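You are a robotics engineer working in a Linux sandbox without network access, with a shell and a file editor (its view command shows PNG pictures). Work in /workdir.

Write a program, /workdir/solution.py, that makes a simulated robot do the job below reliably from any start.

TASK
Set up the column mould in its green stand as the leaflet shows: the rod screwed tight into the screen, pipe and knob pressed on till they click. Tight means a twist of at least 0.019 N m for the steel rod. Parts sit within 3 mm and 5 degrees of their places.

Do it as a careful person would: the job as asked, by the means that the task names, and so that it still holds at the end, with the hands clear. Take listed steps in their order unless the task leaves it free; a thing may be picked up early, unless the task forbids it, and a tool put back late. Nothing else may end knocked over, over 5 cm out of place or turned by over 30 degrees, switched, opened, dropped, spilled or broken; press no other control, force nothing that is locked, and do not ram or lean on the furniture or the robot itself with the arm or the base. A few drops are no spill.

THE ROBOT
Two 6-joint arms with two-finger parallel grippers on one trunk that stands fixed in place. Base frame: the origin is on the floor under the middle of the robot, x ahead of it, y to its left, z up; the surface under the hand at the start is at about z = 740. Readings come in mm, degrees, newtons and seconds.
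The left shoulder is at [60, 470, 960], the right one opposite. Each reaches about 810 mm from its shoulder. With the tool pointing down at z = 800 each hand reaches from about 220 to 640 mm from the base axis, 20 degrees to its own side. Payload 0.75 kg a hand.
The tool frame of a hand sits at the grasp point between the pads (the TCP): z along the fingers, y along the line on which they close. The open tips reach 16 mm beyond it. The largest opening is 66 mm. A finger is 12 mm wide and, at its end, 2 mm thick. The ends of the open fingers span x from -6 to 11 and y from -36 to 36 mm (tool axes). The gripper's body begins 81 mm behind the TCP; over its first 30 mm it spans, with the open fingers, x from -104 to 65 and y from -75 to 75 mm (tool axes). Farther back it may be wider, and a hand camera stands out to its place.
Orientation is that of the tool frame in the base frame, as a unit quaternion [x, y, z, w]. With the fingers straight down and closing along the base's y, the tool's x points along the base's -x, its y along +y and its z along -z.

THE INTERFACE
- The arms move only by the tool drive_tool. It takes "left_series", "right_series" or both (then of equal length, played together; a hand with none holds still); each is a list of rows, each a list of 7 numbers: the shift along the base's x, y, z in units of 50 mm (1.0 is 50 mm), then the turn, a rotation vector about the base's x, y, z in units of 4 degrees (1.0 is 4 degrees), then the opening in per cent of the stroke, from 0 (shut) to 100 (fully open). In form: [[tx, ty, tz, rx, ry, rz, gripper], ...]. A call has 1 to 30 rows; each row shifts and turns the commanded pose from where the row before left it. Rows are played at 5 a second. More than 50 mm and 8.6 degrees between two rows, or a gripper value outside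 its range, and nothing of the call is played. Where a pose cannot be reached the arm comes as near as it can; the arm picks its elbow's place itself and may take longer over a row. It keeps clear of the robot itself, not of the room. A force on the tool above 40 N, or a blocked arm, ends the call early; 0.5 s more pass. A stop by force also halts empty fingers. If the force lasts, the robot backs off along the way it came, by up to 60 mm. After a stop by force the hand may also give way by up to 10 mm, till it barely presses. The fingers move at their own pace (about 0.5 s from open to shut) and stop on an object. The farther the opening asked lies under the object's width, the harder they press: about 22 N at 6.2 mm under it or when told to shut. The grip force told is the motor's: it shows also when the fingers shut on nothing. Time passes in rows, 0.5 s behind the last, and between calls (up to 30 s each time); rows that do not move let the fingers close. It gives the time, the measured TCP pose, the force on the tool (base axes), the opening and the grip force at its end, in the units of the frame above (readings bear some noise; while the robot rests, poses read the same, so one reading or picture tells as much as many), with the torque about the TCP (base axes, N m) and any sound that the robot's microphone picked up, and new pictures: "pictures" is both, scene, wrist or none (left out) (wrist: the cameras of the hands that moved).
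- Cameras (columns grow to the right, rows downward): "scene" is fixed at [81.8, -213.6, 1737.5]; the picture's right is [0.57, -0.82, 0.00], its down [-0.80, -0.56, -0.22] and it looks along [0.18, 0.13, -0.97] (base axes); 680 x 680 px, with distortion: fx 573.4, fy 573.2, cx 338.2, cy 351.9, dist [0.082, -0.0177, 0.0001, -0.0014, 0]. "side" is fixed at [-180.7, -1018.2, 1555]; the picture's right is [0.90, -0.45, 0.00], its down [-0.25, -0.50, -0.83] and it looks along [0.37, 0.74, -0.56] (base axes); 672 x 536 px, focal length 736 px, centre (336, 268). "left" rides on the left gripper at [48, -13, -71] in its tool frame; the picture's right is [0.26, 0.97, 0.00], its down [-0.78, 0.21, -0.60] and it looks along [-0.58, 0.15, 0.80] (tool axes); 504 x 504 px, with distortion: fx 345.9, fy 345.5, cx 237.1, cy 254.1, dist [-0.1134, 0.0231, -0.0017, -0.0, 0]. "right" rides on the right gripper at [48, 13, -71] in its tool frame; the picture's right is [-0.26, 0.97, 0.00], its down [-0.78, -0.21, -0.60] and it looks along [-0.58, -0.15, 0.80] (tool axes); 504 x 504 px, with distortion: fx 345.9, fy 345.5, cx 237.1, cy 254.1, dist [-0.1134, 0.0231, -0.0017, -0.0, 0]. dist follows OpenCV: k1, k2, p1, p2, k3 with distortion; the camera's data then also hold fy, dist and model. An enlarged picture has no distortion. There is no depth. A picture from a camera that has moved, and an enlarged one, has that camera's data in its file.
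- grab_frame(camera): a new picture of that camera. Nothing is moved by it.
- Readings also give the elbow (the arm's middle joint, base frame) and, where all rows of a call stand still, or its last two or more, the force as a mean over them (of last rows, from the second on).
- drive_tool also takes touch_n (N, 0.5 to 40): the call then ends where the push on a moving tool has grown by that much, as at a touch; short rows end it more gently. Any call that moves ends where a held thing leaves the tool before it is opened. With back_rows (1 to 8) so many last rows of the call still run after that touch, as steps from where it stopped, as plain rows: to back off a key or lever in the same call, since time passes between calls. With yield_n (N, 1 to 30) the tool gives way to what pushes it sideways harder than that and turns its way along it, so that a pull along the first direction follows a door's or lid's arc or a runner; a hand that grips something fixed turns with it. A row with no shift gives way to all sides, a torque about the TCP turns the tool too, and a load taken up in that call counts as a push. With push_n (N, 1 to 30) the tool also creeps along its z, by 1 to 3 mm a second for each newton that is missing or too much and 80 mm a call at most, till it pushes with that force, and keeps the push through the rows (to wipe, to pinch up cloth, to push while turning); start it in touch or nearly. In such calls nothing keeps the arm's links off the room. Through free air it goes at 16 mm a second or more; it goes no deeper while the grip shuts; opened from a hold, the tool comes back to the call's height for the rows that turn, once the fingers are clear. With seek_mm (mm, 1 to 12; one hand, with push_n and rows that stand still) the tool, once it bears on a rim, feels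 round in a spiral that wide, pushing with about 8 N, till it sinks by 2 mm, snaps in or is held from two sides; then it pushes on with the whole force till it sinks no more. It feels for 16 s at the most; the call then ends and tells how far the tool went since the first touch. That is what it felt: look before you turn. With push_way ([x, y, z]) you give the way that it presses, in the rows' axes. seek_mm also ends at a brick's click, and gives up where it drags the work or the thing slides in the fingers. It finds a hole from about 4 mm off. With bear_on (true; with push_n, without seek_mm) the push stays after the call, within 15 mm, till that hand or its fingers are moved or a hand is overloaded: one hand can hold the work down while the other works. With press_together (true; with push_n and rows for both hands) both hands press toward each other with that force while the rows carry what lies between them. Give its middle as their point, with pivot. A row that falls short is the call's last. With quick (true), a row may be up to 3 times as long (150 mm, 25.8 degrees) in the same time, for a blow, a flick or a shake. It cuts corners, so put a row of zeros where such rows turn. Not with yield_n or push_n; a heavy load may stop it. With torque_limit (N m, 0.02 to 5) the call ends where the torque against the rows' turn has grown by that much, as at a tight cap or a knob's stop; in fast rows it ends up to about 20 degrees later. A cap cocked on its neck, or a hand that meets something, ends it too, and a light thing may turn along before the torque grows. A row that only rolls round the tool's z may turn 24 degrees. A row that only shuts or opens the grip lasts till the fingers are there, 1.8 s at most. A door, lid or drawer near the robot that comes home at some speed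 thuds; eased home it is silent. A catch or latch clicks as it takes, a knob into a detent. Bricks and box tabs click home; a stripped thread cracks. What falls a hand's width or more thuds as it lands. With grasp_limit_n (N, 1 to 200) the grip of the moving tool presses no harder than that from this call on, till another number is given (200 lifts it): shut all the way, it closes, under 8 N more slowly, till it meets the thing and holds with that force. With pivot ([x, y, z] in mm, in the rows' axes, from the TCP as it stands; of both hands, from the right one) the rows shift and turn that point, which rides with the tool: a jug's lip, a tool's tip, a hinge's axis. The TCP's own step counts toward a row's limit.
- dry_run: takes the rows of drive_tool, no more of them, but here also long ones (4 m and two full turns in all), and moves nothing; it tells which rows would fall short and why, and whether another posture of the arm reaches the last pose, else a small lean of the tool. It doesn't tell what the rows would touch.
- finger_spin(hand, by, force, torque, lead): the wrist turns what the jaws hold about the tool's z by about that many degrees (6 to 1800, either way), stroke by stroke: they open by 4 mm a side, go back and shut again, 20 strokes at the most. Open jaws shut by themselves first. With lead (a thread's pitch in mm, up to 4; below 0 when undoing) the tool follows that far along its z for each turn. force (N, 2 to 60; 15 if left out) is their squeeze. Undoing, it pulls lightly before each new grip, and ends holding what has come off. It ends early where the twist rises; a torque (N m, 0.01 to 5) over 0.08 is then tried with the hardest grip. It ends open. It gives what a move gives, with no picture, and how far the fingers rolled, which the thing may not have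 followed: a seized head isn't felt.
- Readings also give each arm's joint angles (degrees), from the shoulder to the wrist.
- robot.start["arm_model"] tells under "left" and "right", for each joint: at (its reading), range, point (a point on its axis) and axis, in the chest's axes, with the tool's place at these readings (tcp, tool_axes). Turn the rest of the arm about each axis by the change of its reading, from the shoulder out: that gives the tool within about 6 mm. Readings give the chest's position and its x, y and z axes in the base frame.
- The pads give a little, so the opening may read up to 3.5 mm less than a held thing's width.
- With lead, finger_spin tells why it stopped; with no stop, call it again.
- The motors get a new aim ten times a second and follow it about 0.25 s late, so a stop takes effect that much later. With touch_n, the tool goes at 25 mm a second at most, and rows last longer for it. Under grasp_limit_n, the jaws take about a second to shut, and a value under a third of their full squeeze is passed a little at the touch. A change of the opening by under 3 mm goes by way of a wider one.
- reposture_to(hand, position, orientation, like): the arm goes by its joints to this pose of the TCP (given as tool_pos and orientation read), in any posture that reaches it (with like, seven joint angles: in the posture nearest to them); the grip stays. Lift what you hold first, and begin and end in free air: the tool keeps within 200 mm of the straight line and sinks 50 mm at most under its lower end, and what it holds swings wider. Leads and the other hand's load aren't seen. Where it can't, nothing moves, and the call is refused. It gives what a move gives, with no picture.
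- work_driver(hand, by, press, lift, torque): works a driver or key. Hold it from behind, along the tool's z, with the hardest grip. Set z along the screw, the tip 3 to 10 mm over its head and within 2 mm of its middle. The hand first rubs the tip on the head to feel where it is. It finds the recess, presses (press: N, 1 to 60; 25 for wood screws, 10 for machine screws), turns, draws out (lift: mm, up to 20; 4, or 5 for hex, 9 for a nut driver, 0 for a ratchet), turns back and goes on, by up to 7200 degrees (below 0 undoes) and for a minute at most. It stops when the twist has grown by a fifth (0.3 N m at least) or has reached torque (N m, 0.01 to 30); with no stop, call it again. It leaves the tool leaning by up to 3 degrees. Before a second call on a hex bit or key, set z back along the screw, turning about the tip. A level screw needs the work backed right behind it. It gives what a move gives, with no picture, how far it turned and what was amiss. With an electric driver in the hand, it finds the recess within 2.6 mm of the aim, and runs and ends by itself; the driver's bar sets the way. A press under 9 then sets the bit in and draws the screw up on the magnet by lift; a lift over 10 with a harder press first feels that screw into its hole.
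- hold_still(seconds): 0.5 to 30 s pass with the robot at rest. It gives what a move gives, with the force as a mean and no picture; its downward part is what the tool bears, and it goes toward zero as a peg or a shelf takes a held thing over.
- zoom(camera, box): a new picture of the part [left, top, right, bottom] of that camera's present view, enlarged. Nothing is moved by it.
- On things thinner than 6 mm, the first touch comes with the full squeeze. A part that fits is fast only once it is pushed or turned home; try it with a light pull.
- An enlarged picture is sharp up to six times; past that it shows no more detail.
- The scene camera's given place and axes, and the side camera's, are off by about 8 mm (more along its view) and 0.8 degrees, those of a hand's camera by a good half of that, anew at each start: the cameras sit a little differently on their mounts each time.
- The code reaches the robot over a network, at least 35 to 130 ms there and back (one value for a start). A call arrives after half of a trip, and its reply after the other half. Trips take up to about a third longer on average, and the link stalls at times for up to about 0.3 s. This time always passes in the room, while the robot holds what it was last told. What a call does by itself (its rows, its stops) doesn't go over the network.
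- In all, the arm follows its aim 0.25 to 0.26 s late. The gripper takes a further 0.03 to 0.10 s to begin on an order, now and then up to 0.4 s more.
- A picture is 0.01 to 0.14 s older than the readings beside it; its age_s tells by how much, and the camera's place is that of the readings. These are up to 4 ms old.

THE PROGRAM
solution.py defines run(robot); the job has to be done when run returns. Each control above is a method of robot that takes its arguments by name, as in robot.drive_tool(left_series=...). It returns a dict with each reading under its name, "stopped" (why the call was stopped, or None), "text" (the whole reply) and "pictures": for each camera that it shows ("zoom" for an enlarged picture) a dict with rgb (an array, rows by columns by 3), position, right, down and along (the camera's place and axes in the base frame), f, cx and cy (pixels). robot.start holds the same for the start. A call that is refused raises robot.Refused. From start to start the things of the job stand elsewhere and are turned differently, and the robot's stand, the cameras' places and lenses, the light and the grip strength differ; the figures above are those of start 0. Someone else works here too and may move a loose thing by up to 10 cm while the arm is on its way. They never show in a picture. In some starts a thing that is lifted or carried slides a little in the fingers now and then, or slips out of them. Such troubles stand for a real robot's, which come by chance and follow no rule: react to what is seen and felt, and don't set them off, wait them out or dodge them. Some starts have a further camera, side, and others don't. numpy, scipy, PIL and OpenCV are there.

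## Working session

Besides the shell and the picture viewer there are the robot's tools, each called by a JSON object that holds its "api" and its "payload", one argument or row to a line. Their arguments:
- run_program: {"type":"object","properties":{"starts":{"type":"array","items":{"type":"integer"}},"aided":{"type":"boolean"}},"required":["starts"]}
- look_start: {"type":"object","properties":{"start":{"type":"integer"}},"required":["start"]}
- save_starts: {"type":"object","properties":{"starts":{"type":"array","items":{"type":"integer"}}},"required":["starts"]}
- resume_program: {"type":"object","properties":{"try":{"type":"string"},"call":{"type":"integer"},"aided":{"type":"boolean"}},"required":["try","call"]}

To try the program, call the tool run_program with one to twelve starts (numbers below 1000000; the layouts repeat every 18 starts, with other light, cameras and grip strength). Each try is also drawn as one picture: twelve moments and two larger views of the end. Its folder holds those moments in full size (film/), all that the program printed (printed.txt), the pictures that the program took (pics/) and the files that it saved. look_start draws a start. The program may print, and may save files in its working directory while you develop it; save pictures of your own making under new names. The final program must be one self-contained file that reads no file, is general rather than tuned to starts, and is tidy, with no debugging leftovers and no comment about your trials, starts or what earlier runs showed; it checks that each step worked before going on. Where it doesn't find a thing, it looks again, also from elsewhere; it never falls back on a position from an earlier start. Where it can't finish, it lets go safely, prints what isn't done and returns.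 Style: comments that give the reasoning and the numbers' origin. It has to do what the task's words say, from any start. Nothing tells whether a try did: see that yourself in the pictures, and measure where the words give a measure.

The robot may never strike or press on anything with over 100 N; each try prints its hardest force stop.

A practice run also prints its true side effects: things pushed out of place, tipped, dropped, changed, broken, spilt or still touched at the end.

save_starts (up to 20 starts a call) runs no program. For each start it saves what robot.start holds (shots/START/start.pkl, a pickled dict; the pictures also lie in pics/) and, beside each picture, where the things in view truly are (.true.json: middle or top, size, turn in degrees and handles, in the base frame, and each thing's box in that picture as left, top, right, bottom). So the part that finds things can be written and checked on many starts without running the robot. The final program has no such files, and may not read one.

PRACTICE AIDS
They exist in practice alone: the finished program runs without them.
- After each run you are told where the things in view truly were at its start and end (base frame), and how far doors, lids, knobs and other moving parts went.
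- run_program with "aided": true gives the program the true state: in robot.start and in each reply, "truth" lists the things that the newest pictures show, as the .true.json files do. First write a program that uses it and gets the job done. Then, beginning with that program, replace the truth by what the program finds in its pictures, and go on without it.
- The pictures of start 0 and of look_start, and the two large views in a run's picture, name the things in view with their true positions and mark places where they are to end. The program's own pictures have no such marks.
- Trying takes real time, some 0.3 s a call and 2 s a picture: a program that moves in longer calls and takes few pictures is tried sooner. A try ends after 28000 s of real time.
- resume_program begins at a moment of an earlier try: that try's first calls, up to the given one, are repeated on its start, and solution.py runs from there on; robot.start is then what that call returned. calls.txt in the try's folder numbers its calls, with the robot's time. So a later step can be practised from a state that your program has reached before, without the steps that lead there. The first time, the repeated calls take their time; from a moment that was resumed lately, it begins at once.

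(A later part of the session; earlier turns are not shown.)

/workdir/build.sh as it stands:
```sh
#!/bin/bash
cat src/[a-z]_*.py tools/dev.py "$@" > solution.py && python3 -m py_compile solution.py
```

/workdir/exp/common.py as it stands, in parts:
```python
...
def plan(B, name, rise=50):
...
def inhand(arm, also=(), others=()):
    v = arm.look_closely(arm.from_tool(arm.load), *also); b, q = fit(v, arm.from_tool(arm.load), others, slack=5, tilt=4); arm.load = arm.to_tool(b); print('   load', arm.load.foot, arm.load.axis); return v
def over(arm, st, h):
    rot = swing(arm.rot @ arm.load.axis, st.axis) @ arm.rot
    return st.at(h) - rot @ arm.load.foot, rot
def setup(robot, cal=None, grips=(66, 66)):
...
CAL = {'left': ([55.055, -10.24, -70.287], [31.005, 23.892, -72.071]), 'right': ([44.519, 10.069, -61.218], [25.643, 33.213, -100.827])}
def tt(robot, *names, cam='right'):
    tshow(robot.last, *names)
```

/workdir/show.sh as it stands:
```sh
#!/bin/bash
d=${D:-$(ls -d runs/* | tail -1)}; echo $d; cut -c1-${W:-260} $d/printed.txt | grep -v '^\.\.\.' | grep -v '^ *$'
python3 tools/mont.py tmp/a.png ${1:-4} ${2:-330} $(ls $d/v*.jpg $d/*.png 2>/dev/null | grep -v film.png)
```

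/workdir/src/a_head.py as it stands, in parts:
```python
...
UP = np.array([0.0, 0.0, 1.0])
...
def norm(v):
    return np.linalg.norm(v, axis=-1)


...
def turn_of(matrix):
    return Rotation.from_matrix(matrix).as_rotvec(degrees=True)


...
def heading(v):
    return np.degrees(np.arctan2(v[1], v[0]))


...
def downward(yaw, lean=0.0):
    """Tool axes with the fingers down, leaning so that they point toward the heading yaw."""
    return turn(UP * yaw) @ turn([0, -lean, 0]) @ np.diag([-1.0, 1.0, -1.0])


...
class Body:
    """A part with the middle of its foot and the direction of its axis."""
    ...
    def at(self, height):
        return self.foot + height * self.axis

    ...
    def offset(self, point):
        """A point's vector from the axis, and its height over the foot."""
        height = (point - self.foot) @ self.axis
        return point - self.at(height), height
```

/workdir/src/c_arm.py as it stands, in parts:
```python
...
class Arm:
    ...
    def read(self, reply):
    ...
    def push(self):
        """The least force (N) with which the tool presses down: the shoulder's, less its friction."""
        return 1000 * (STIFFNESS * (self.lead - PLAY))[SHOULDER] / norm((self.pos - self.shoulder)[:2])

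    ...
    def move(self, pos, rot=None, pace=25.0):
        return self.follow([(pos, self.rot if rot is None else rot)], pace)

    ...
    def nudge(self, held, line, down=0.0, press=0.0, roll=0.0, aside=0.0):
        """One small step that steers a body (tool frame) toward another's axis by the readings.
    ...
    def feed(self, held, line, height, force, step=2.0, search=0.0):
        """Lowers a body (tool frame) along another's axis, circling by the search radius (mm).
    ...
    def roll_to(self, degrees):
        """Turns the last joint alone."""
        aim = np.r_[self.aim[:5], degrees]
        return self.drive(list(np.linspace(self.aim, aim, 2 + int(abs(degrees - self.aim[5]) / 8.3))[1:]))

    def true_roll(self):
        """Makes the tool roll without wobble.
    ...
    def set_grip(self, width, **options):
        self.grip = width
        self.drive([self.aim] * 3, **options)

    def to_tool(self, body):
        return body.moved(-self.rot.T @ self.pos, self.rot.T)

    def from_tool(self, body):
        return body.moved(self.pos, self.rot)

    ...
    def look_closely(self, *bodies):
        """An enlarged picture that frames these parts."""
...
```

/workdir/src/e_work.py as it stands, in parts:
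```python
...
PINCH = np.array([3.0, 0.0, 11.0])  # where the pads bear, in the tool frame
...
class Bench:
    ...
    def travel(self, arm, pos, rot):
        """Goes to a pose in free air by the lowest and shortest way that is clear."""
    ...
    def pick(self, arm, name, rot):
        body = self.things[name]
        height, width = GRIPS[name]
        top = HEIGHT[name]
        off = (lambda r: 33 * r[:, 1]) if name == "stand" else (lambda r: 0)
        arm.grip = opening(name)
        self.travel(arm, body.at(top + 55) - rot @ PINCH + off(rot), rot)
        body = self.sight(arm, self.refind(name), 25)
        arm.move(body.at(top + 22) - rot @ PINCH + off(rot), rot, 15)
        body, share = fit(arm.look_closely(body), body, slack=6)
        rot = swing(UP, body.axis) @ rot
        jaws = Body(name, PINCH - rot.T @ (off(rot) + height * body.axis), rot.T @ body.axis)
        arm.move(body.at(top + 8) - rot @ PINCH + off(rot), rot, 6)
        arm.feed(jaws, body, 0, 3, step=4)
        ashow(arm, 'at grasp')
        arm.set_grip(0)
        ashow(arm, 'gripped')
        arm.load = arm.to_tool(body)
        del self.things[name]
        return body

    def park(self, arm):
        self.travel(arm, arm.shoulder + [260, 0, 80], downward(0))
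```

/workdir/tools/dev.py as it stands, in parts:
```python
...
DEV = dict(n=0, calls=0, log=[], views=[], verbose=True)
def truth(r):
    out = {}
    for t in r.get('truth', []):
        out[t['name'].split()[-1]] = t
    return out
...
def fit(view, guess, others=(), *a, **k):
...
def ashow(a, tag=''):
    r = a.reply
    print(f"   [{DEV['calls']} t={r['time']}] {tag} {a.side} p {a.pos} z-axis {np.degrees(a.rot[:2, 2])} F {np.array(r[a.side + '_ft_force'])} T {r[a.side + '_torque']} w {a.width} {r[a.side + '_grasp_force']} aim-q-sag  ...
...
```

View /workdir/start0/pics/000_scene.png

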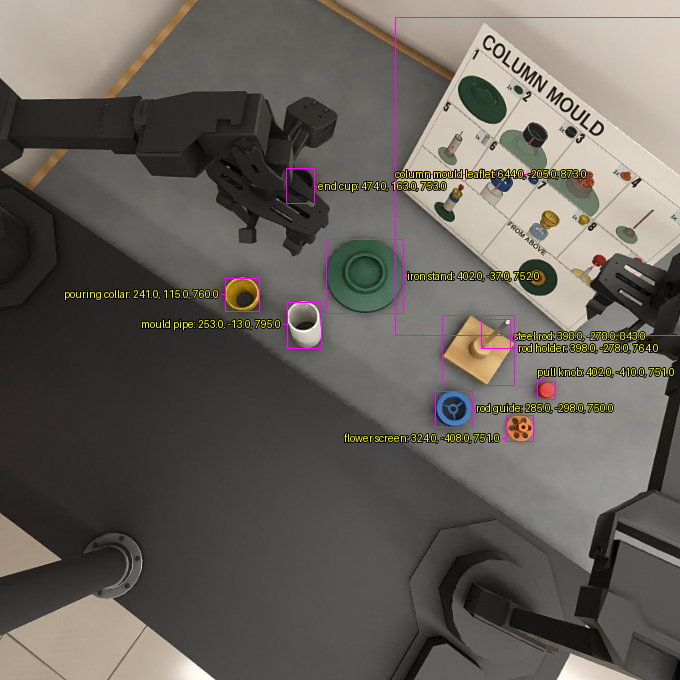

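View /workdir/start0/pics/000_side.png

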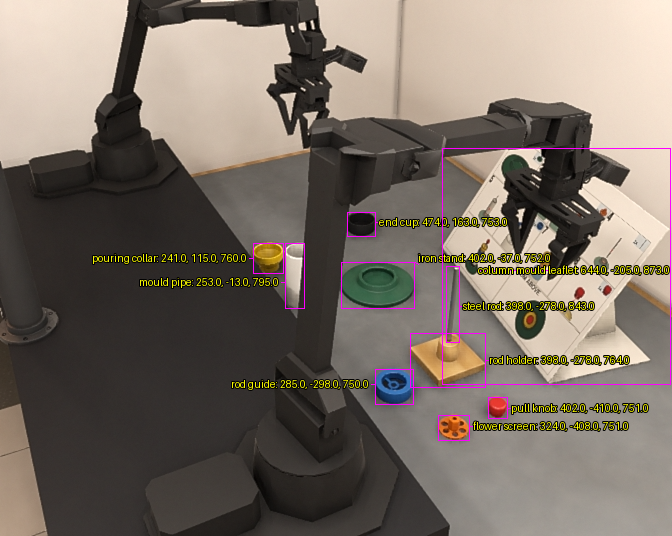

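```bash
cd /workdir; cat tools/lay.py tools/off.py tools/mont.py; cat shots/15/pics/*scene.true.json | head -c 3500; echo; cut -c1-230 runs/023_start15/printed.txt | grep -v '^\.\.\.' | tail -60
```

```text
import json,glob,numpy as np,pickle
def layout(n):
    T={}
    for k in (n,n+18,n+36):
        for f in glob.glob(f'shots/{k}/pics/*.true.json'):
            d=json.load(open(f))
            for t in (d if isinstance(d,list) else d.get('things',d.get('truth'))):
                T.setdefault(t['name'].split()[-1],t)
    return T
if __name__=='__main__':
    S={'R':np.array([60,-470]),'L':np.array([60,470])}
    for n in range(18):
        T=layout(n)
        print(n,' '.join(f"{k[:4]}:{np.hypot(*(np.array(T[k]['centre'][:2])-S['L'])):.0f}/{np.hypot(*(np.array(T[k]['centre'][:2])-S['R'])):.0f}" for k in ['stand','cup','screen','rod','pipe','guide','collar','knob']))
    s=pickle.load(open('shots/0/start.pkl','rb'))
    print(s['arm_model']['right'])
import glob
exec(''.join(open(f).read() for f in sorted(glob.glob('/workdir/src/[a-z]_*.py'))))
import pickle
np.set_printoptions(precision=2, suppress=True, linewidth=200)
def loadv(f):
    d = pickle.load(open(f, 'rb')); v = View.__new__(View)
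    v.rgb = cv2.imdecode(d['png'], 1); v.blind = cv2.imdecode(d['blind'], 0)
    for n in ('pos', 'axes', 'f', 'centre', 'dist'): setattr(v, n, d[n])
    v.size = np.array(v.rgb.shape[1::-1]); v.smooth = cv2.GaussianBlur(v.rgb.astype(np.float32), (0, 0), 0.7)
    v.fits = [(Body(*g), [Body(*x) for x in o], a, k, Body(*b), s) for g, o, a, k, b, s in d['fits']]
    return v
def overlay(v, bodies, k=2, box=None, gamma=0.7, dots=True):
    im = cv2.resize((255 * (v.rgb[..., ::-1] / 255) ** gamma).astype(np.uint8), None, fx=k, fy=k, interpolation=cv2.INTER_CUBIC)
    for b in bodies:
        p, t, o = visible_edges(v, b, [x for x in bodies if x is not b])
        if not len(p): continue
        px, nr = v.normals(p, t); off, st = v.nearest_edges(px, nr, 2)
        for a, g, ol in zip(px, (np.abs(off) < 1) & (st > 2.5), o):
            cv2.circle(im, tuple(np.rint(((a + .5) * k - .5) * 16).astype(int)), 20 if ol else 12, (255, 255, 0) if g else (255, 0, 255), -1, cv2.LINE_AA, 4)
    if box is not None: im = im[max(0,int(box[1] * k)):int(box[3] * k), max(0,int(box[0] * k)):int(box[2] * k)]
    return im
def around(v, b, m=1.3):
    px = np.clip(v.project(visible_edges(v, b, [])[0]), 0, v.size); c = (px.min(0) + px.max(0)) / 2; h = (px.max(0) - px.min(0)).max() / 2 * m
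    return (*(c - h), *(c + h))
import sys; sys.path.insert(0, '/workdir/tools')
from mont import mont
import sys, cv2, numpy as np
def mont(files, out, cols=3, size=500):
    ims=[]
    for f in files:
        im=cv2.imread(f) if isinstance(f,str) else f
        s=size/max(im.shape[:2])
        im=cv2.resize(im,None,fx=s,fy=s,interpolation=cv2.INTER_AREA if s<1 else cv2.INTER_CUBIC)
        c=np.zeros((size,size,3),np.uint8); c[:im.shape[0],:im.shape[1]]=im[:size,:size]
        if isinstance(f,str):
            p=f.split('/'); lab=(p[-3] if len(p)>2 else '')+'/'+p[-1]
            cv2.putText(c,lab[:-4],(3,14),cv2.FONT_HERSHEY_SIMPLEX,0.45,(0,255,255),1)
        ims.append(c)
    while len(ims)%cols: ims.append(np.zeros((size,size,3),np.uint8))
    cv2.imwrite(out,np.vstack([np.hstack(ims[i:i+cols]) for i in range(0,len(ims),cols)]))
if __name__=='__main__':
    mont(sys.argv[4:],sys.argv[1],int(sys.argv[2]),int(sys.argv[3]))
{"time_s": 0.0, "things": [{"name": "iron stand", "centre": [364.0, -25.0, 752.0], "size": [140.0, 140.0, 24.0], "yaw": -90.0, "tilt": 0, "foot_top_z": [740.0, 764.0], "box": [301, 385, 408, 461]}, {"name": "end cup", "centre": [326.0, 93.0, 753.0], "size": [59.0, 59.0, 26.0], "yaw": 173.0, "tilt": 0, "foot_top_z": [740.0, 766.0], "box": [291, 346, 333, 385]}, {"name": "flower screen", "centre": [326.0, -186.0, 751.0], "size": [44.0, 44.0, 22.0], "yaw": 174.0, "tilt": 0, "foot_top_z": [740.0, 762.0], "box": [330, 501, 369, 536]}, {"name": "rod guide", "centre": [331.0, -308.0, 750.0], "size": [59.0, 59.0, 21.0], "yaw": 101.0, "tilt": 0, "foot_top_z": [740.0, 761.0], "box": [348, 576, 409, 642]}, {"name": "pouring collar", "centre": [440.0, 206.0, 760.0], "size": [59.0, 59.0, 40.0], "yaw": 81.0, "tilt": 0, "foot_top_z": [740.0, 780.0], "box": [355, 294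, 393, 330]}, {"name": "steel rod", "centre": [418.0, -165.0, 843.0], "size": [8.0, 8.0, 175.0], "yaw": -90.0, "tilt": 0, "foot_top_z": [756.0, 931.0], "box": [423, 363, 441, 469]}, {"name": "mould pipe", "centre": [273.0, 345.0, 795.0], "size": [52.0, 52.0, 110.0], "yaw": -169.0, "tilt": 0, "foot_top_z": [740.0, 850.0], "box": [240, 223, 276, 296]}, {"name": "pull knob", "centre": [509.0, -87.0, 751.0], "size": [28.0, 28.0, 22.0], "yaw": -145.0, "tilt": 0, "foot_top_z": [740.0, 762.0], "box": [465, 423, 489, 448]}, {"name": "rod holder", "centre": [418.0, -165.0, 764.0], "size": [90.0, 90.0, 48.0], "yaw": -90.0, "tilt": 0, "foot_top_z": [740.0, 788.0], "box": [378, 456, 473, 530]}, {"name": "column mould leaflet", "centre": [691.0, 96.0, 873.0], "size": [420.0, 193.0, 265.0], "yaw": -81.0, "tilt": 0, "foot_top_z": [740.0, 1005.0], "box": [433, 122, 694, 453]}]}
   v0031 fit cup [361.51 -33.74 753.3 ] tilt [0.84 0.67] q 0.96 moved [ 1.71 -2.21 -0.14]
   v0031 fit screen [359.76 -31.48 756.53] tilt [0.78 0.78] q 1.00 moved [-0.08  0.02 -0.91]
   [33] feed miss [-0.63 -2.79] h 29.0 push -1.4 lean [-1.55 -2.07] F [-15.3 -21.9  -6.5] Tz 0.01
   [34] feed miss [0.36 0.57] h 28.2 push -2.3 lean [-1.35 -1.6 ] F [3.5 4.7 4. ] Tz 0.06
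   [35] feed miss [-0.28 -0.39] h 23.5 push -4.2 lean [-1.53 -1.74] F [ 7.1 11.3  4.6] Tz 0.02
   [36] feed miss [-0.78 -1.12] h 21.0 push -1.5 lean [-1.54 -1.9 ] F [7.5 7.7 6.3] Tz 0.03
   [37] feed miss [0.73 1.06] h 20.8 push 0.2 lean [-1.01 -1.46] F [13.7 19.2 12.3] Tz 0.04
   [38] feed miss [0.73 1.34] h 20.5 push 0.5 lean [-0.91 -1.22] F [13.9 18.6 12.5] Tz 0.03
   [39] feed miss [0.63 1.37] h 20.3 push 0.8 lean [-0.74 -1.08] F [5.9 8.7 8.6] Tz -0.03
   [40] feed miss [0.22 1.52] h 20.3 push 2.8 lean [-0.81 -0.99] F [13.5 18.6 14.8] Tz -0.02
   [41] feed miss [-0.51  2.22] h 20.3 push 3.7 lean [-0.96 -0.81] F [ 3.2  5.5 10.1] Tz -0.05
   TRUE rod [360.0, -22.0, 867.0] z[779.0, 954.0] tilt 0 yaw 130.0; screen [360.0, -23.0, 768.0] z[757.0, 780.0] tilt 0 yaw -134.0
47 roll -156.0 -1.1 -0.3 21.5 tilt 0.6 push -2.7 [-11.0, -15.4, -4.7] 0.02 17.8 ([360.0, -23.0, 867.0], 130.0, 0) ([360.0, -23.0, 769.0], -134.0, 0) -160.0
   load [  0.19  -1.67 166.66] [-0.01  0.01 -1.  ]

55 roll -118.0 0.1 1.5 18.4 tilt 0.4 push 6.3 [11.2, 18.2, 17.6] 0.04 7.1 ([364.0, -26.0, 866.0], 92.0, 1) ([364.0, -25.0, 768.0], -135.0, 1) -160.0
56 roll -79.0 1.6 0.2 18.6 tilt 0.6 push 1.4 [8.6, 14.3, 11.2] 0.04 7.1 ([364.0, -28.0, 866.0], 53.0, 1) ([364.0, -26.0, 769.0], -135.0, 1) -160.0
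57 roll -40.0 2.2 -1.5 18.5 tilt 0.5 push 3.0 [9.9, 14.4, 13.1] 0.06 7.1 ([363.0, -28.0, 866.0], 14.0, 1) ([364.0, -27.0, 769.0], -136.0, 1) -160.0
58 roll -0.0 1.5 -2.6 18.4 tilt 0.6 push 5.1 [8.2, 11.0, 13.9] 0.04 7.1 ([363.0, -28.0, 866.0], -26.0, 1) ([364.0, -27.0, 769.0], -136.0, 1) -160.0
59 roll 39.0 1.1 -1.3 17.8 tilt 0.5 push 5.3 [10.3, 13.1, 15.1] 0.05 7.1 ([363.0, -27.0, 866.0], -64.0, 0) ([363.0, -27.0, 768.0], -136.0, 0) -160.0
60 roll 78.0 0.4 -1.4 17.7 tilt 0.4 push 3.2 [3.3, 5.3, 9.5] 0.01 7.1 ([363.0, -27.0, 866.0], -103.0, 0) ([363.0, -27.0, 768.0], -136.0, 0) -161.0
61 roll 117.0 -0.4 -0.8 18.0 tilt 0.4 push 3.3 [-3.5, -6.7, 5.1] 0.01 7.1 ([363.0, -27.0, 866.0], -142.0, 0) ([363.0, -27.0, 769.0], -137.0, 0) -161.0
62 roll 156.0 -1.8 -0.4 17.8 tilt 0.2 push 3.2 [-5.8, -9.8, 3.7] 0.02 7.1 ([362.0, -27.0, 866.0], 179.0, 0) ([363.0, -27.0, 769.0], -137.0, 0) -161.0
68 roll -155.0 -2.3 0.1 16.7 tilt 0.2 push -1.5 [-15.1, -19.2, -5.2] -0.03 18.1 ([362.0, -27.0, 866.0], 178.0, 0) ([362.0, -27.0, 769.0], -137.0, 0) -161.0
   load [  0.49   0.08 161.13] [-0.01 -0.   -1.  ]

72 roll -118.0 1.1 0.5 22.4 tilt 0.3 push 1.7 [-4.1, -6.5, 3.4] 0.03 6.8 ([365.0, -26.0, 866.0], 140.0, 1) ([363.0, -26.0, 769.0], -139.0, 1) -161.0
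73 roll -79.0 1.4 1.9 21.8 tilt 0.2 push 3.0 [2.9, 4.9, 9.1] -0.01 6.8 ([365.0, -26.0, 866.0], 101.0, 1) ([364.0, -26.0, 769.0], -139.0, 1) -161.0
74 roll -40.0 2.1 1.4 21.7 tilt 0.2 push 4.3 [2.3, 3.9, 10.1] 0.04 6.8 ([364.0, -27.0, 865.0], 63.0, 1) ([364.0, -26.0, 769.0], -140.0, 1) -161.0
75 roll -0.0 1.4 0.3 21.4 tilt 0.2 push 3.1 [11.4, 16.7, 14.0] 0.03 6.8 ([363.0, -28.0, 865.0], 24.0, 1) ([364.0, -26.0, 769.0], -140.0, 1) -161.0
76 roll 39.0 0.6 -1.7 21.5 tilt 0.1 push 4.5 [4.4, 5.0, 11.0] 0.03 6.8 ([362.0, -28.0, 866.0], -15.0, 1) ([363.0, -27.0, 769.0], -140.0, 1) -161.0
77 roll 78.0 -0.8 -2.0 21.5 tilt 0.1 push 5.3 [-6.9, -10.6, 5.4] 0.08 6.8 ([361.0, -28.0, 865.0], -54.0, 1) ([363.0, -27.0, 769.0], -141.0, 1) -161.0
78 roll 118.0 -1.1 -1.6 21.6 tilt 0.3 push 2.5 [0.0, -0.1, 6.7] 0.03 6.8 ([361.0, -27.0, 865.0], -93.0, 1) ([362.0, -28.0, 769.0], -143.0, 1) -161.0
79 roll 156.0 -0.7 -0.6 21.2 tilt 0.2 push 3.5 [1.4, 2.5, 8.6] 0.06 6.8 ([362.0, -27.0, 865.0], -131.0, 1) ([362.0, -28.0, 769.0], -144.0, 1) -161.0
85 roll -156.0 0.2 -0.2 21.3 tilt 0.4 push -1.8 [0.2, 1.0, 2.8] -0.03 18.0 ([362.0, -27.0, 865.0], -132.0, 0) ([362.0, -27.0, 769.0], -144.0, 0) -161.0
   load [ -0.41   0.7  160.57] [-0.02 -0.01 -1.  ]

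91 roll -118.0 1.2 2.2 21.4 tilt 0.3 push 4.0 [12.6, 17.8, 15.3] 0.02 6.8 ([364.0, -26.0, 865.0], -170.0, 1) ([362.0, -26.0, 769.0], -145.0, 1) -161.0
92 roll -79.0 1.6 1.7 21.0 tilt 0.2 push 2.9 [7.9, 11.4, 11.7] 0.02 6.7 ([364.0, -26.0, 865.0], 151.0, 1) ([363.0, -26.0, 769.0], -146.0, 1) -161.0
93 roll -39.0 0.5 1.0 21.0 tilt 0.1 push 4.0 [11.8, 17.5, 15.3] 0.07 6.7 ([363.0, -27.0, 865.0], 112.0, 1) ([363.0, -26.0, 768.0], -146.0, 1) -161.0
94 roll 0.0 0.9 0.6 20.8 tilt 0.1 push 2.4 [8.2, 11.1, 11.3] 0.06 6.7 ([362.0, -27.0, 865.0], 73.0, 1) ([363.0, -26.0, 769.0], -146.0, 1) -161.0
95 roll 40.0 -1.4 -2.4 20.8 tilt 0.4 push 4.3 [-11.5, -17.5, 1.7] 0.03 6.7 ([361.0, -28.0, 865.0], 35.0, 1) ([363.0, -27.0, 769.0], -147.0, 1) -161.0
96 roll 79.0 -1.0 -1.0 21.1 tilt 0.1 push 3.3 [-6.9, -11.8, 3.1] 0.02 6.7 ([361.0, -27.0, 865.0], -4.0, 1) ([362.0, -27.0, 769.0], -148.0, 1) -161.0
97 roll 118.0 -1.1 -0.5 20.6 tilt 0.1 push 4.4 [-12.1, -18.6, 1.5] 0.05 6.7 ([361.0, -26.0, 864.0], -43.0, 1) ([362.0, -27.0, 769.0], -148.0, 1) -162.0
98 roll 156.0 -0.3 -0.6 20.7 tilt 0.1 push 4.9 [-14.0, -19.8, 1.3] 0.04 6.7 ([362.0, -26.0, 864.0], -82.0, 1) ([362.0, -27.0, 769.0], -149.0, 1) -162.0
104 roll -155.0 -0.9 0.2 20.0 tilt 0.6 push -3.0 [1.1, 2.3, 2.1] -0.09 17.5 ([362.0, -27.0, 865.0], -82.0, 0) ([362.0, -27.0, 769.0], -149.0, 0) -162.0
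   load [ -1.01   0.25 159.18] [-0.04 -0.   -1.  ]

110 roll -118.0 1.3 1.5 21.2 tilt 0.4 push 1.8 [3.5, 5.4, 8.1] 0.03 5.8 ([363.0, -26.0, 864.0], -123.0, 1) ([362.0, -26.0, 769.0], -151.0, 1) -162.0
111 roll -80.0 1.2 0.7 20.6 tilt 0.4 push 3.3 [11.7, 18.0, 14.5] 0.08 5.8 ([363.0, -26.0, 864.0], -162.0, 1) ([362.0, -25.0, 769.0], -152.0, 1) -162.0
112 roll -40.0 1.0 0.2 20.6 tilt 0.1 push 3.7 [0.7, 2.4, 8.9] 0.04 5.8 ([363.0, -28.0, 864.0], 159.0, 1) ([362.0, -25.0, 769.0], -153.0, 1) -162.0
113 roll 0.0 0.9 -0.2 20.3 tilt 0.2 push 2.9 [7.8, 11.7, 11.9] 0.06 5.8 ([362.0, -27.0, 864.0], 120.0, 1) ([363.0, -25.0, 769.0], -154.0, 1) -162.0
114 roll 40.0 -0.9 -2.1 20.0 tilt 0.2 push 3.4 [-10.7, -16.5, 1.3] 0.05 5.7 ([361.0, -28.0, 864.0], 81.0, 1) ([362.0, -27.0, 769.0], -155.0, 1) -162.0
115 roll 80.0 -0.4 -1.8 20.0 tilt 0.0 push 4.5 [-9.8, -14.7, 3.1] 0.04 5.7 ([361.0, -28.0, 864.0], 42.0, 1) ([362.0, -28.0, 769.0], -155.0, 1) -162.0
116 roll 118.0 -0.9 -0.8 20.4 tilt 0.4 push 4.1 [-12.4, -19.1, 1.1] 0.05 5.7 ([362.0, -26.0, 864.0], 3.0, 1) ([362.0, -27.0, 769.0], -156.0, 1) -162.0
117 roll 156.0 -0.4 0.2 20.3 tilt 0.1 push 5.1 [-14.9, -20.9, 1.2] 0.09 5.7 ([362.0, -26.0, 863.0], -35.0, 1) ([362.0, -27.0, 769.0], -157.0, 1) -162.0
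123 roll -156.0 -0.9 -0.0 19.4 tilt 0.8 push -3.8 [-0.8, 0.7, 0.5] -0.02 18.0 ([361.0, -27.0, 864.0], -36.0, 0) ([361.0, -27.0, 769.0], -157.0, 0) -162.0
   [124 drive_tool t=282.7] stopped=stopped in row 3 (right hand): the held thing left the tool; the commanded pose is now the measured one ['stopped in row 3 (right hand): the held thing left the tool; the commanded pose is now t
   load [ -8.8    0.34 157.81] [ 0.01 -0.   -1.  ]
```

```bash
cd /workdir; python3 -c "
import pickle; s=pickle.load(open('shots/0/start.pkl','rb')); print(s['arm_model']['right']['range'])"
cat > exp/t4.py <<'EOF'
def run(robot):
    robot, B, L, R = setup(robot, CAL, (66, 18))
    R.set_grip(30)
    R.true_roll(); R.roll_to(-155)
    cup = Body('cup', np.array([361.5, -33.7, 753.3]), UP); sc = Body('screen', cup.at(4), UP); rod = Body('rod', cup.at(22), UP)
    def st():
        r = R.reply; T = truth(robot.last); h = R.from_tool(R.load); print(DEV['calls'], 'roll', R.q[5].round(0), *cup.offset(h.foot)[0][:2].round(1), cup.offset(h.foot)[1].round(1), 'push', R.push().round(1), r['right_torque'][2], R.width, *[(T[n]['centre'], T[n]['yaw'], T[n]['tilt']) for n in ('rod', 'screen')], T['cup']['yaw'])
    for i in range(4):
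        v = R.look_closely(rod, cup)
        rod, q = fit(v, rod, [sc, cup], slack=8, height=4)
        cup, q = fit(v, cup, [sc, rod], slack=8); sc, q = fit(v, Body('screen', cup.at(4), cup.axis), [cup, rod], slack=5, height=1, tilt=1)
        print('rod in tool', R.to_tool(rod).at(155), 'rod on screen', sc.offset(rod.foot), 'screen in cup', cup.offset(sc.foot))
        jaws = Body('rod', np.array([2.5, 0, 11 + 155]), -UP)
        for k in range(3): R.nudge(jaws, rod)
        print('rod in tool', R.to_tool(rod).at(155))
        R.set_grip(0); R.load = R.to_tool(rod)
        inhand(R, [cup], [sc, cup]); print('held', R.load.at(155), R.width)
        if R.width < 3: break
        DEV['verbose'] = False
        R.feed(R.load, cup, 10, 3)
        while R.q[5] < 125:
            if not R.nudge(R.load, cup, press=0.6 * (4 - R.push()), roll=39): break
            st()
        DEV['verbose'] = True
        R.move(R.pos); R.set_grip(24); R.roll_to(-155); st()
    R.move(R.pos + UP * 50); R.load = None
    R.roll_to(0)
    B.things['rod'] = rod
    B.park(R)
    print('.' * 3000)
EOF
./build.sh exp/common.py exp/t4.py
```

```text
[[-175.0, 175.0], [-104.0, 70.0], [0.0, 0.0], [2.0, 178.0], [-175.0, 175.0], [-105.0, 126.0], [-175.0, 175.0]]
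```

{"api": "resume_program", "payload": {
  "try": "023_start15",
  "call": 185,
  "aided": true
}}

```text
start 15: the program ran to its end; ended at 460 s after 127 calls; force stops 0; side effects: none; picture: runs/024_start15/film.png
truly, at the start (base frame, mm): iron stand middle [364.0, -25.0, 752.0], turned -90.0 degrees; end cup middle [326.0, 93.0, 753.0], turned 173.0 degrees; flower screen middle [326.0, -186.0, 751.0], turned 174.0 degrees; rod guide middle [331.0, -308.0, 750.0], turned 101.0 degrees; pouring collar middle [440.0, 206.0, 760.0], turned 81.0 degrees; steel rod middle [418.0, -165.0, 843.0], turned -90.0 degrees; mould pipe middle [273.0, 345.0, 795.0], turned -169.0 degrees; pull knob middle [509.0, -87.0, 751.0], turned -145.0 degrees; rod holder middle [418.0, -165.0, 764.0], turned -90.0 degrees; column mould leaflet middle [691.0, 96.0, 873.0], turned -81.0 degrees
truly, at the end (base frame, mm): iron stand middle [364.0, -25.0, 752.0], turned -90.0 degrees; end cup middle [363.0, -25.0, 767.0], turned -178.0 degrees; flower screen middle [362.0, -25.0, 769.0], turned 84.0 degrees; rod guide middle [331.0, -308.0, 750.0], turned 101.0 degrees; pouring collar middle [440.0, 206.0, 760.0], turned 81.0 degrees; steel rod middle [362.0, -25.0, 863.0], turned 133.0 degrees; mould pipe middle [273.0, 345.0, 795.0], turned -169.0 degrees; pull knob middle [509.0, -87.0, 751.0], turned -145.0 degrees; rod holder middle [418.0, -166.0, 764.0], turned -90.0 degrees
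................................................................................................................................................................................................................................................................................................................................................................................................................................................................................................................................................................................................................................................................................................................................................................................................................................................................................................................................................................................................................................................................................................................................................................................................................................................................................................................................................................................................................................................................................................................................................................................................................................................................................................................................................................................................................................................................................................................................................................................................................................................................................................................................................................................................................................................................................................................................................................................................................................................................................................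...................................................................................................
```

```bash
cd /workdir; W=170 ./show.sh 4 330
```

```text
runs/024_start15
['stand', 'cup', 'screen', 'rod', 'pipe', 'guide', 'collar', 'knob', 'holder']
   v0014 fit rod [359.95 -34.5  775.25] tilt [0.48 0.88] q 0.97 moved [-1.55 -0.8  -0.05]
   v0014 fit cup [362.92 -34.03 749.49] tilt [0.17 3.14] q 0.74 moved [ 1.42 -0.33 -3.81]
   v0014 fit screen [358.87 -35.1  754.81] tilt [0.41 3.01] q 0.88 moved [-4.06 -1.29  1.33]
rod in tool [-10.11  -0.22  -7.18] rod on screen (array([ 0.93, -0.48,  0.02]), np.float64(20.45267711434751)) screen in cup (array([-4.07, -1.36,  0.09]), np.float64(5.2
rod in tool [ -3.14   0.42 -12.26]
   v0019 fit rod [360.18 -34.6  775.2 ] tilt [0.33 1.23] q 0.98 moved [ 0.22 -0.1  -0.05]
   load [  3.85  -0.16 142.93] [-0.04 -0.   -1.  ]
held [ -2.7   -0.18 -11.93] 7.2
33 roll -116.0 0.9 0.4 25.3 push 3.9 0.04 7.2 ([363.0, -22.0, 864.0], -74.0, 2) ([364.0, -24.0, 769.0], -157.0, 2) -162.0
34 roll -77.0 -0.0 0.6 25.2 push 4.5 0.02 7.2 ([363.0, -22.0, 863.0], -113.0, 1) ([363.0, -24.0, 769.0], -157.0, 1) -162.0
35 roll -38.0 0.4 0.1 24.3 push 3.3 0.02 7.2 ([363.0, -23.0, 863.0], -152.0, 0) ([363.0, -24.0, 768.0], -158.0, 0) -163.0
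36 roll 2.0 -0.1 0.2 24.1 push 4.7 0.04 7.2 ([362.0, -23.0, 863.0], 169.0, 1) ([363.0, -24.0, 768.0], -158.0, 1) -163.0
37 roll 42.0 -2.3 -0.6 24.5 push 1.7 0.06 7.2 ([359.0, -23.0, 863.0], 131.0, 2) ([362.0, -24.0, 769.0], -159.0, 2) -163.0
38 roll 81.0 -0.1 -0.8 24.3 push 3.8 0.06 7.2 ([360.0, -22.0, 863.0], 92.0, 2) ([362.0, -25.0, 769.0], -161.0, 2) -163.0
39 roll 120.0 0.2 -0.0 25.0 push 4.3 0.04 7.2 ([360.0, -21.0, 863.0], 53.0, 3) ([362.0, -24.0, 769.0], -161.0, 2) -163.0
40 roll 159.0 -0.2 0.5 25.0 push 5.0 0.04 7.2 ([361.0, -19.0, 863.0], 14.0, 3) ([362.0, -24.0, 770.0], -161.0, 3) -163.0
44 roll -155.0 3.6 -1.4 23.9 push -4.0 0.01 24.0 ([363.0, -24.0, 863.0], 14.0, 0) ([363.0, -24.0, 769.0], -161.0, 0) -163.0
   v0045 fit rod [361.75 -31.28 774.42] tilt [0.61 0.81] q 0.96 moved [ 1.79  3.23 -0.83]
   v0045 fit cup [364.18 -33.53 751.84] tilt [0.06 4.03] q 0.81 moved [1.26 0.51 2.35]
   v0045 fit screen [361.23 -31.8  756.62] tilt [0.05 3.71] q 0.98 moved [-2.96  1.45  0.79]
rod in tool [ -6.35   7.88 -12.66] rod on screen (array([ 0.5 , -0.63,  0.04]), np.float64(17.798929162848783)) screen in cup (array([-2.96,  1.38, -0.09]), np.float64(4.
rod in tool [ -2.28   8.57 -27.41]
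   v0050 fit rod [360.98 -29.49 774.77] tilt [0.54 1.24] q 0.52 moved [-0.77  1.79  0.35]
   load [  3.89   0.37 127.45] [-0.03  0.03 -1.  ]
held [ -1.23   5.32 -27.39] 6.7
63 roll -117.0 0.2 0.6 23.6 push 3.6 0.03 6.7 ([364.0, -16.0, 864.0], -24.0, 5) ([365.0, -24.0, 770.0], -160.0, 5) -163.0
64 roll -79.0 1.0 0.7 22.6 push 5.9 0.04 6.7 ([367.0, -17.0, 863.0], -64.0, 4) ([365.0, -23.0, 770.0], -161.0, 4) -163.0
65 roll -40.0 -1.2 0.2 21.7 push 2.7 0.06 6.7 ([366.0, -20.0, 862.0], -102.0, 2) ([365.0, -23.0, 769.0], -162.0, 2) -163.0
66 roll -2.0 -1.7 0.8 19.5 push 2.8 0.06 6.8 ([365.0, -23.0, 862.0], -117.0, 0) ([364.0, -22.0, 769.0], -165.0, 0) -164.0
67 roll 38.0 -0.1 -0.8 17.9 push 1.9 0.03 6.7 ([364.0, -25.0, 862.0], -127.0, 1) ([365.0, -25.0, 769.0], -175.0, 1) -164.0
68 roll 79.0 1.7 -0.4 18.0 push 1.8 0.13 6.8 ([361.0, -24.0, 862.0], -157.0, 0) ([361.0, -25.0, 769.0], 155.0, 0) -165.0
69 roll 119.0 0.3 -4.0 17.6 push 6.5 0.11 6.7 ([358.0, -24.0, 862.0], 174.0, 1) ([359.0, -25.0, 769.0], 126.0, 1) -165.0
70 roll 157.0 -0.7 -1.8 18.6 push 4.5 0.09 6.7 ([358.0, -19.0, 863.0], 149.0, 2) ([360.0, -22.0, 769.0], 101.0, 2) -166.0
74 roll -155.0 1.8 -2.7 18.3 push -3.8 0.01 24.0 ([361.0, -22.0, 863.0], 148.0, 0) ([361.0, -22.0, 769.0], 100.0, 0) -166.0
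   v0075 fit rod [360.47 -29.26 773.46] tilt [0.48 0.95] q 0.95 moved [-1.28  2.01 -0.97]
   v0075 fit cup [361.89 -32.41 747.9 ] tilt [1.34 1.77] q 0.76 moved [-2.29  1.11 -3.94]
   v0075 fit screen [359.42 -29.7  752.49] tilt [1.45 1.47] q 0.66 moved [-2.56  2.59  0.59]
rod in tool [ -2.     9.66 -30.56] rod on screen (array([ 0.52, -0.1 , -0.01]), np.float64(20.993988349144164)) screen in cup (array([-2.58,  2.57, -0.02]), np.float64(4.
rod in tool [ -0.84  10.49 -45.85]
   v0080 fit rod [359.42 -28.2  773.72] tilt [0.5 1.3] q 0.52 moved [-1.05  1.06  0.26]
   load [  3.8   -0.13 108.73] [-0.03  0.05 -1.  ]
held [ -0.3    7.5  -46.02] 6.7
93 roll -120.0 -1.4 1.9 25.6 push 3.0 0.06 6.7 ([363.0, -18.0, 863.0], 112.0, 4) ([360.0, -23.0, 770.0], 64.0, 4) -167.0
94 roll -82.0 -2.1 2.6 25.4 push 3.5 0.15 6.3 ([365.0, -19.0, 863.0], 79.0, 4) ([360.0, -22.0, 770.0], 31.0, 3) -168.0
95 roll -44.0 -2.4 1.6 22.6 push 2.8 0.09 6.3 ([366.0, -22.0, 863.0], 76.0, 3) ([361.0, -22.0, 769.0], 28.0, 3) -169.0
96 roll -5.0 -1.9 0.9 20.5 push 2.4 0.07 7.1 ([366.0, -27.0, 863.0], 68.0, 3) ([363.0, -22.0, 769.0], 20.0, 3) -169.0
97 roll 34.0 1.1 -1.6 18.8 push 2.7 0.07 7.0 ([366.0, -30.0, 863.0], 50.0, 3) ([368.0, -25.0, 769.0], 2.0, 3) -170.0
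98 roll 75.0 2.0 -1.8 17.0 push 2.4 0.03 7.0 ([364.0, -31.0, 863.0], 43.0, 3) ([367.0, -28.0, 769.0], -5.0, 3) -170.0
99 roll 116.0 1.2 -4.2 16.7 push 1.9 0.03 7.0 ([360.0, -32.0, 863.0], 20.0, 3) ([364.0, -30.0, 769.0], -28.0, 3) -172.0
100 roll 156.0 0.8 -4.3 16.3 push 4.5 0.09 6.3 ([358.0, -28.0, 863.0], 7.0, 3) ([361.0, -30.0, 769.0], -41.0, 3) -173.0
104 roll -155.0 2.5 -5.4 15.5 push -2.6 -0.09 23.6 ([361.0, -29.0, 863.0], 8.0, 1) ([362.0, -29.0, 769.0], -41.0, 1) -173.0
   v0105 fit rod [361.37 -36.15 772.44] tilt [0.24 1.23] q 1.00 moved [ 0.9  -6.88 -1.01]
   v0105 fit cup [365.06 -32.32 750.11] tilt [2.49 3.31] q 0.83 moved [3.17 0.09 2.21]
   v0105 fit screen [361.18 -36.25 755.37] tilt [2.06 2.54] q 0.81 moved [-4.06 -4.16  1.27]
rod in tool [ -0.01   7.83 -55.07] rod on screen (array([-0.42, -0.65,  0.04]), np.float64(17.05584156641564)) screen in cup (array([-4.09, -4.21,  0.42]), np.float64(4.8
rod in tool [  1.93   7.11 -57.28]
   v0110 fit rod [361.57 -40.6  773.09] tilt [1.01 1.25] q 0.45 moved [ 0.2  -4.45  0.64]
   load [-0.79  2.65 97.77] [ 0.01  0.04 -1.  ]
held [  0.84   8.63 -57.1 ] 7.2
113 roll -118.0 -4.2 -3.0 23.0 push 5.0 0.08 7.3 ([364.0, -18.0, 862.0], -13.0, 1) ([364.0, -20.0, 769.0], -61.0, 1) -173.0
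114 roll -81.0 -2.0 3.0 24.9 push 2.0 0.12 7.0 ([369.0, -13.0, 864.0], -17.0, 5) ([364.0, -19.0, 770.0], -65.0, 5) -173.0
115 roll -43.0 -2.3 6.3 24.6 push 5.4 0.15 7.1 ([372.0, -14.0, 863.0], -37.0, 6) ([364.0, -19.0, 770.0], -85.0, 5) -174.0
116 roll -4.0 -0.7 5.9 24.4 push 0.4 0.08 6.5 ([373.0, -20.0, 863.0], -72.0, 5) ([365.0, -21.0, 770.0], -120.0, 4) -175.0
117 roll 35.0 2.1 1.4 23.0 push 3.7 0.14 6.5 ([371.0, -26.0, 863.0], -111.0, 3) ([366.0, -25.0, 769.0], -159.0, 3) -176.0
118 roll 74.0 2.8 -1.2 22.4 push 2.6 0.11 6.5 ([368.0, -28.0, 862.0], -150.0, 1) ([367.0, -27.0, 769.0], 162.0, 1) -176.0
119 roll 115.0 1.2 -3.8 21.8 push 5.0 0.08 6.5 ([364.0, -27.0, 862.0], 171.0, 1) ([365.0, -28.0, 769.0], 123.0, 1) -177.0
120 roll 155.0 -2.9 -1.5 23.1 push 3.6 0.06 6.5 ([359.0, -21.0, 863.0], 132.0, 2) ([361.0, -24.0, 769.0], 84.0, 2) -178.0
124 roll -155.0 -3.1 -3.0 23.1 push -2.5 0.0 23.7 ([363.0, -25.0, 863.0], 133.0, 0) ([362.0, -25.0, 769.0], 84.0, 0) -178.0
```

View /workdir/tmp/a.png

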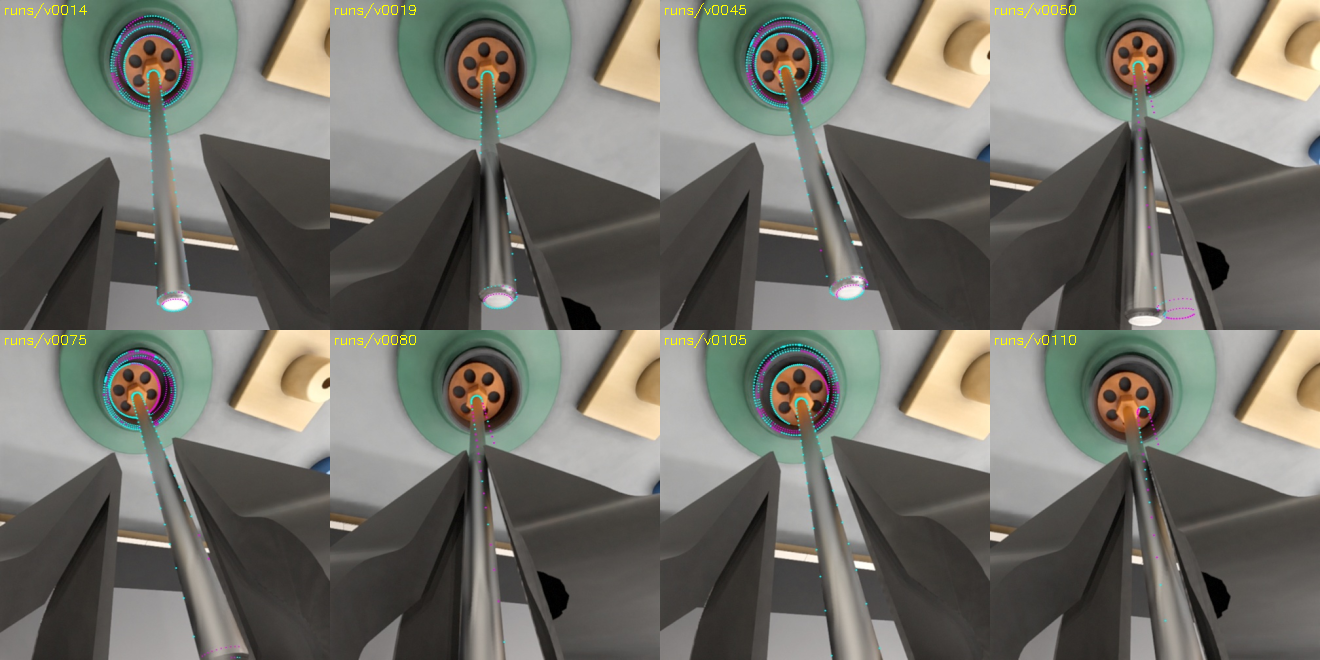

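```bash
cd /workdir; cat > exp/t5.py <<'EOF'
def run(robot):
    robot, B, L, R = setup(robot, CAL, (66, 24))
    rng = np.random.default_rng(0)
    for arm, p, yaw, lean in ((R, [420, -120, 990], 150, 0), (R, [420, -120, 990], 0, 0), (L, [420, 100, 880], 0, 20)):
        p = np.array(p, float)
        if arm is L: B.park(R)
        rot = downward(heading(p - arm.shoulder) + yaw, lean)
        B.travel(arm, p, rot)
        print(arm.side, yaw, lean, 'q', arm.q, 'first', arm.pos - p)
        for k in range(5):
            t = p + rng.uniform(-5, 5, 3); s = ''
            for it in range(4):
                arm.move(t, rot, 3)
                s += f" | {np.round(arm.pos - t, 1)} {norm(turn_of(arm.rot @ rot.T)[:2]):.1f} L{arm.lead[1]:.1f}"
            print(s)
        a = arm.pos.copy(); arm.read(robot.hold_still(seconds=10)); print('after 10 s', arm.pos - a, arm.lead)
    print('.' * 3000)
EOF
./build.sh exp/common.py exp/t5.py; tail -2 runs/024_start15/calls.txt | cut -c1-200
```

```text
311 455.1 s drive_tool
312 460.2 s drive_tool
```

{"api": "resume_program", "payload": {
  "try": "024_start15",
  "call": 312,
  "aided": true
}}

```text
start 15: the program ran to its end; ended at 582 s after 71 calls; force stops 0; side effects: none; picture: runs/025_start15/film.png
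truly, at the start (base frame, mm): iron stand middle [364.0, -25.0, 752.0], turned -90.0 degrees; end cup middle [326.0, 93.0, 753.0], turned 173.0 degrees; flower screen middle [326.0, -186.0, 751.0], turned 174.0 degrees; rod guide middle [331.0, -308.0, 750.0], turned 101.0 degrees; pouring collar middle [440.0, 206.0, 760.0], turned 81.0 degrees; steel rod middle [418.0, -165.0, 843.0], turned -90.0 degrees; mould pipe middle [273.0, 345.0, 795.0], turned -169.0 degrees; pull knob middle [509.0, -87.0, 751.0], turned -145.0 degrees; rod holder middle [418.0, -165.0, 764.0], turned -90.0 degrees; column mould leaflet middle [691.0, 96.0, 873.0], turned -81.0 degrees
truly, at the end (base frame, mm): iron stand middle [364.0, -25.0, 752.0], turned -90.0 degrees; end cup middle [363.0, -25.0, 767.0], turned -178.0 degrees; flower screen middle [362.0, -25.0, 769.0], turned 84.0 degrees; rod guide middle [331.0, -308.0, 750.0], turned 101.0 degrees; pouring collar middle [440.0, 206.0, 760.0], turned 81.0 degrees; steel rod middle [362.0, -25.0, 863.0], turned 133.0 degrees; mould pipe middle [273.0, 345.0, 795.0], turned -169.0 degrees; pull knob middle [509.0, -87.0, 751.0], turned -145.0 degrees; column mould leaflet middle [691.0, 96.0, 873.0], turned -81.0 degrees; rod holder middle [418.0, -166.0, 764.0], turned -90.0 degrees
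................................................................................................................................................................................................................................................................................................................................................................................................................................................................................................................................................................................................................................................................................................................................................................................................................................................................................................................................................................................................................................................................................................................................................................................................................................................................................................................................................................................................................................................................................................................................................................................................................................................................................................................................................................................................................................................................................................................................................................................................................................................................................................................................................................................................................................................................................................................................................................................................................................................................................................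...................................................................................................
```

```bash
cd /workdir; W=190 ./show.sh 4 330 2>/dev/null
```

```text
runs/025_start15
['stand', 'cup', 'screen', 'rod', 'pipe', 'guide', 'collar', 'knob', 'holder']
right 150 0 q [  43.95   32.26   57.64    0.01   92.18 -149.77] first [ 2.2 -0.7 -7.1]
 | [ 0.1  0.6 -3.6] 0.4 L-1.3 | [ 0.   0.5 -3.4] 0.3 L-1.7 | [ 0.   0.4 -3.7] 0.3 L-1.3 | [-0.4 -0.8 -0.9] 0.7 L-1.1
 | [-0.4 -0.  -6.1] 0.6 L-1.3 | [-1.5  1.2 -4.7] 0.6 L-1.3 | [-0.3  1.4 -1. ] 0.4 L-1.4 | [ 0.3 -0.2 -2.6] 0.3 L-1.4
 | [ 0.1 -1.1 -3.7] 0.5 L0.9 | [0.8 0.8 1.3] 0.0 L0.3 | [ 0.6  0.3 -1.1] 0.0 L-1.4 | [ 0.  -0.3 -5.6] 0.4 L-1.7
 | [-0.9 -0.3  1. ] 0.3 L0.5 | [ 1.5  0.7 -0.8] 0.3 L0.3 | [ 0.7  0.2 -1.4] 0.1 L-0.6 | [ 0.1 -0.8 -1.3] 0.2 L-1.1
 | [ 0.2  0.9 -5.3] 0.7 L-1.7 | [-1.1 -1.1 -7.8] 1.1 L-1.4 | [-0.7 -0.9 -5. ] 0.9 L-1.3 | [ 1.   0.1 -2.3] 0.1 L-1.2
after 10 s [0.5 0.4 3.6] [ 0.01 -0.91 -0.01 -0.04 -0.04  0.07]
right 0 0 q [44.3  29.07 61.78 -0.12 88.    0.05] first [-0.7  0.3 -0.8]
 | [ 0.3 -0.8 -3.1] 0.1 L0.7 | [-1.5  1.9 -1.6] 0.5 L0.6 | [-0.7  1.1 -0.8] 0.5 L-1.1 | [ 1.1 -0.2 -4.7] 0.2 L-1.4
 | [ 0.5 -0.7 -4.6] 0.7 L-1.2 | [ 0.8 -1.  -2.1] 0.3 L-1.5 | [ 0.5 -0.4 -4. ] 0.1 L-1.4 | [-1.2 -0.4 -3.6] 0.5 L-1.2
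 | [ 0.2 -0.   2.5] 0.0 L-0.6 | [0.2 1.1 2.5] 0.4 L-0.7 | [-1.5  1.1 -1.6] 0.3 L-0.4 | [-0.7 -1.1 -0.8] 0.3 L0.1
 | [ 1.3 -0.5 -0.2] 0.2 L0.6 | [ 0.8 -0.7 -0.1] 0.2 L0.2 | [-0.2 -0.1 -0.2] 0.4 L-0.6 | [-0.1  0.4 -1.1] 0.1 L-0.8
 | [-0.5  0.6 -1.6] 0.3 L0.8 | [-0.   0.2 -1.5] 0.4 L-0.3 | [-0.2  0.7 -1.4] 0.1 L-1.2 | [ 0.6  0.  -1.1] 0.2 L-1.1
after 10 s [-0.1 -0.8  1.3] [-0.14 -1.41 -0.    0.03 -0.07 -0.05]
left 0 20 q [45.43 26.01 92.95  0.43 42.49 -0.16] first [ -2.1   5.2 -11. ]
 | [ 0.6 -2.   0.8] 0.5 L0.8 | [ 0.1 -2.   0.5] 0.3 L0.1 | [ 0.6 -1.   0.5] 0.2 L-0.7 | [-1.1  0.6 -1.8] 0.2 L-0.9
 | [-1.1  2.2 -3.9] 0.8 L-1.0 | [ 0.2  2.5 -3.3] 0.6 L-1.3 | [-0.5  0.3 -2. ] 0.4 L-1.3 | [ 1.  -2.1 -0.9] 0.5 L-1.3
 | [-1.5 -0.3 -3.4] 0.6 L-1.7 | [ 0.2  1.1 -3.1] 0.5 L-1.1 | [ 1.2  1.3 -2.7] 0.1 L-1.1 | [-0.5 -0.1 -1.5] 0.1 L-1.9
 | [-0.6  0.2 -2.4] 0.1 L0.7 | [-1.3  0.7 -2.4] 0.4 L-0.1 | [-0.5 -0.  -1.6] 0.1 L-0.8 | [ 0.  -0.7  0.1] 0.1 L-1.3
 | [-0.2  0.   2. ] 0.4 L0.6 | [-0.  -0.3  0.2] 0.2 L0.8 | [-0.   0.5 -1.5] 0.3 L0.9 | [-0.2  0.4 -1.3] 0.4 L0.0
after 10 s [ 1.2 -0.7  0.8] [-0.03  0.05  0.04  0.07 -0.08  0.08]
```

```bash
cd /workdir; python3 - <<'EOF'
s=open('src/e_work.py').read()
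s=s.replace("""        jaws = Body(name, PINCH - rot.T @ (off(rot) + height * body.axis), rot.T @ body.axis)""","""        jaws = Body(name, PINCH - rot.T @ (off(rot) + 0 * body.axis), rot.T @ body.axis)""")
s=s.replace("arm.feed(jaws, body, 0, 3, step=4)","arm.feed(jaws, body, height, 3, step=4)")
open('src/e_work.py','w').write(s)
EOF
cat > exp/t6.py <<'EOF'
def run(robot):
    robot, B, L, R = setup(robot, CAL, (66, 24)); B.built = ['cup', 'screen', 'rod']
    print([k for k in robot.hold_still(seconds=1)])
    arm, r1, r2 = plan(B, 'pipe', 215)
    DEV['verbose'] = False
    b = B.pick(arm, 'pipe', r1)
    DEV['verbose'] = True
    arm.move(arm.pos + UP * 40, pace=8); inhand(arm); tt(robot, 'pipe')
    st = B.things['stand']
    B.travel(arm, st.at(240) - r2 @ arm.load.foot - 10 * r2[:, 0] * [1, 1, 0], r2); ashow(arm)
    v = inhand(arm, [st, B.things['rod']]); held = arm.from_tool(arm.load)
    rod, q = fit(v, B.things['rod'], [held], slack=15)
    st, q = fit(v, Body('stand', rod.at(-35), rod.axis), [held, rod, Body('cup', rod.at(-21), rod.axis)], slack=8)
    tt(robot, 'pipe', 'rod')
    p, rot = over(arm, st, 225); arm.move(p, rot, 5)
    p, rot = over(arm, st, 70); arm.move(p, rot, 10); ashow(arm); tt(robot, 'pipe', 'rod')
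    cup = Body('cup', st.at(14), st.axis)
    v = inhand(arm, [st]); held = arm.from_tool(arm.load)
    st, q = fit(v, st, [held, cup], slack=8)
    v = arm.look_closely(cup)
    cup, q = fit(v, Body('cup', st.at(14), st.axis), [held, st], slack=3, tilt=1); held, q = fit(v, held, [], slack=1, tilt=0.5)
    tt(robot, 'pipe', 'rod', 'cup', 'screen')
    print('load', arm.load, 'st', st, 'cup', cup)
    p, rot = over(arm, cup, 38); arm.move(p, rot, 5)
    arm.feed(arm.load, cup, 0, 4)
    inhand(arm, [st], [cup]); tt(robot, 'pipe', 'rod', 'cup', 'screen')
    print('.' * 3000)
EOF
./build.sh exp/common.py exp/t6.py
```

```text
(no output)
```

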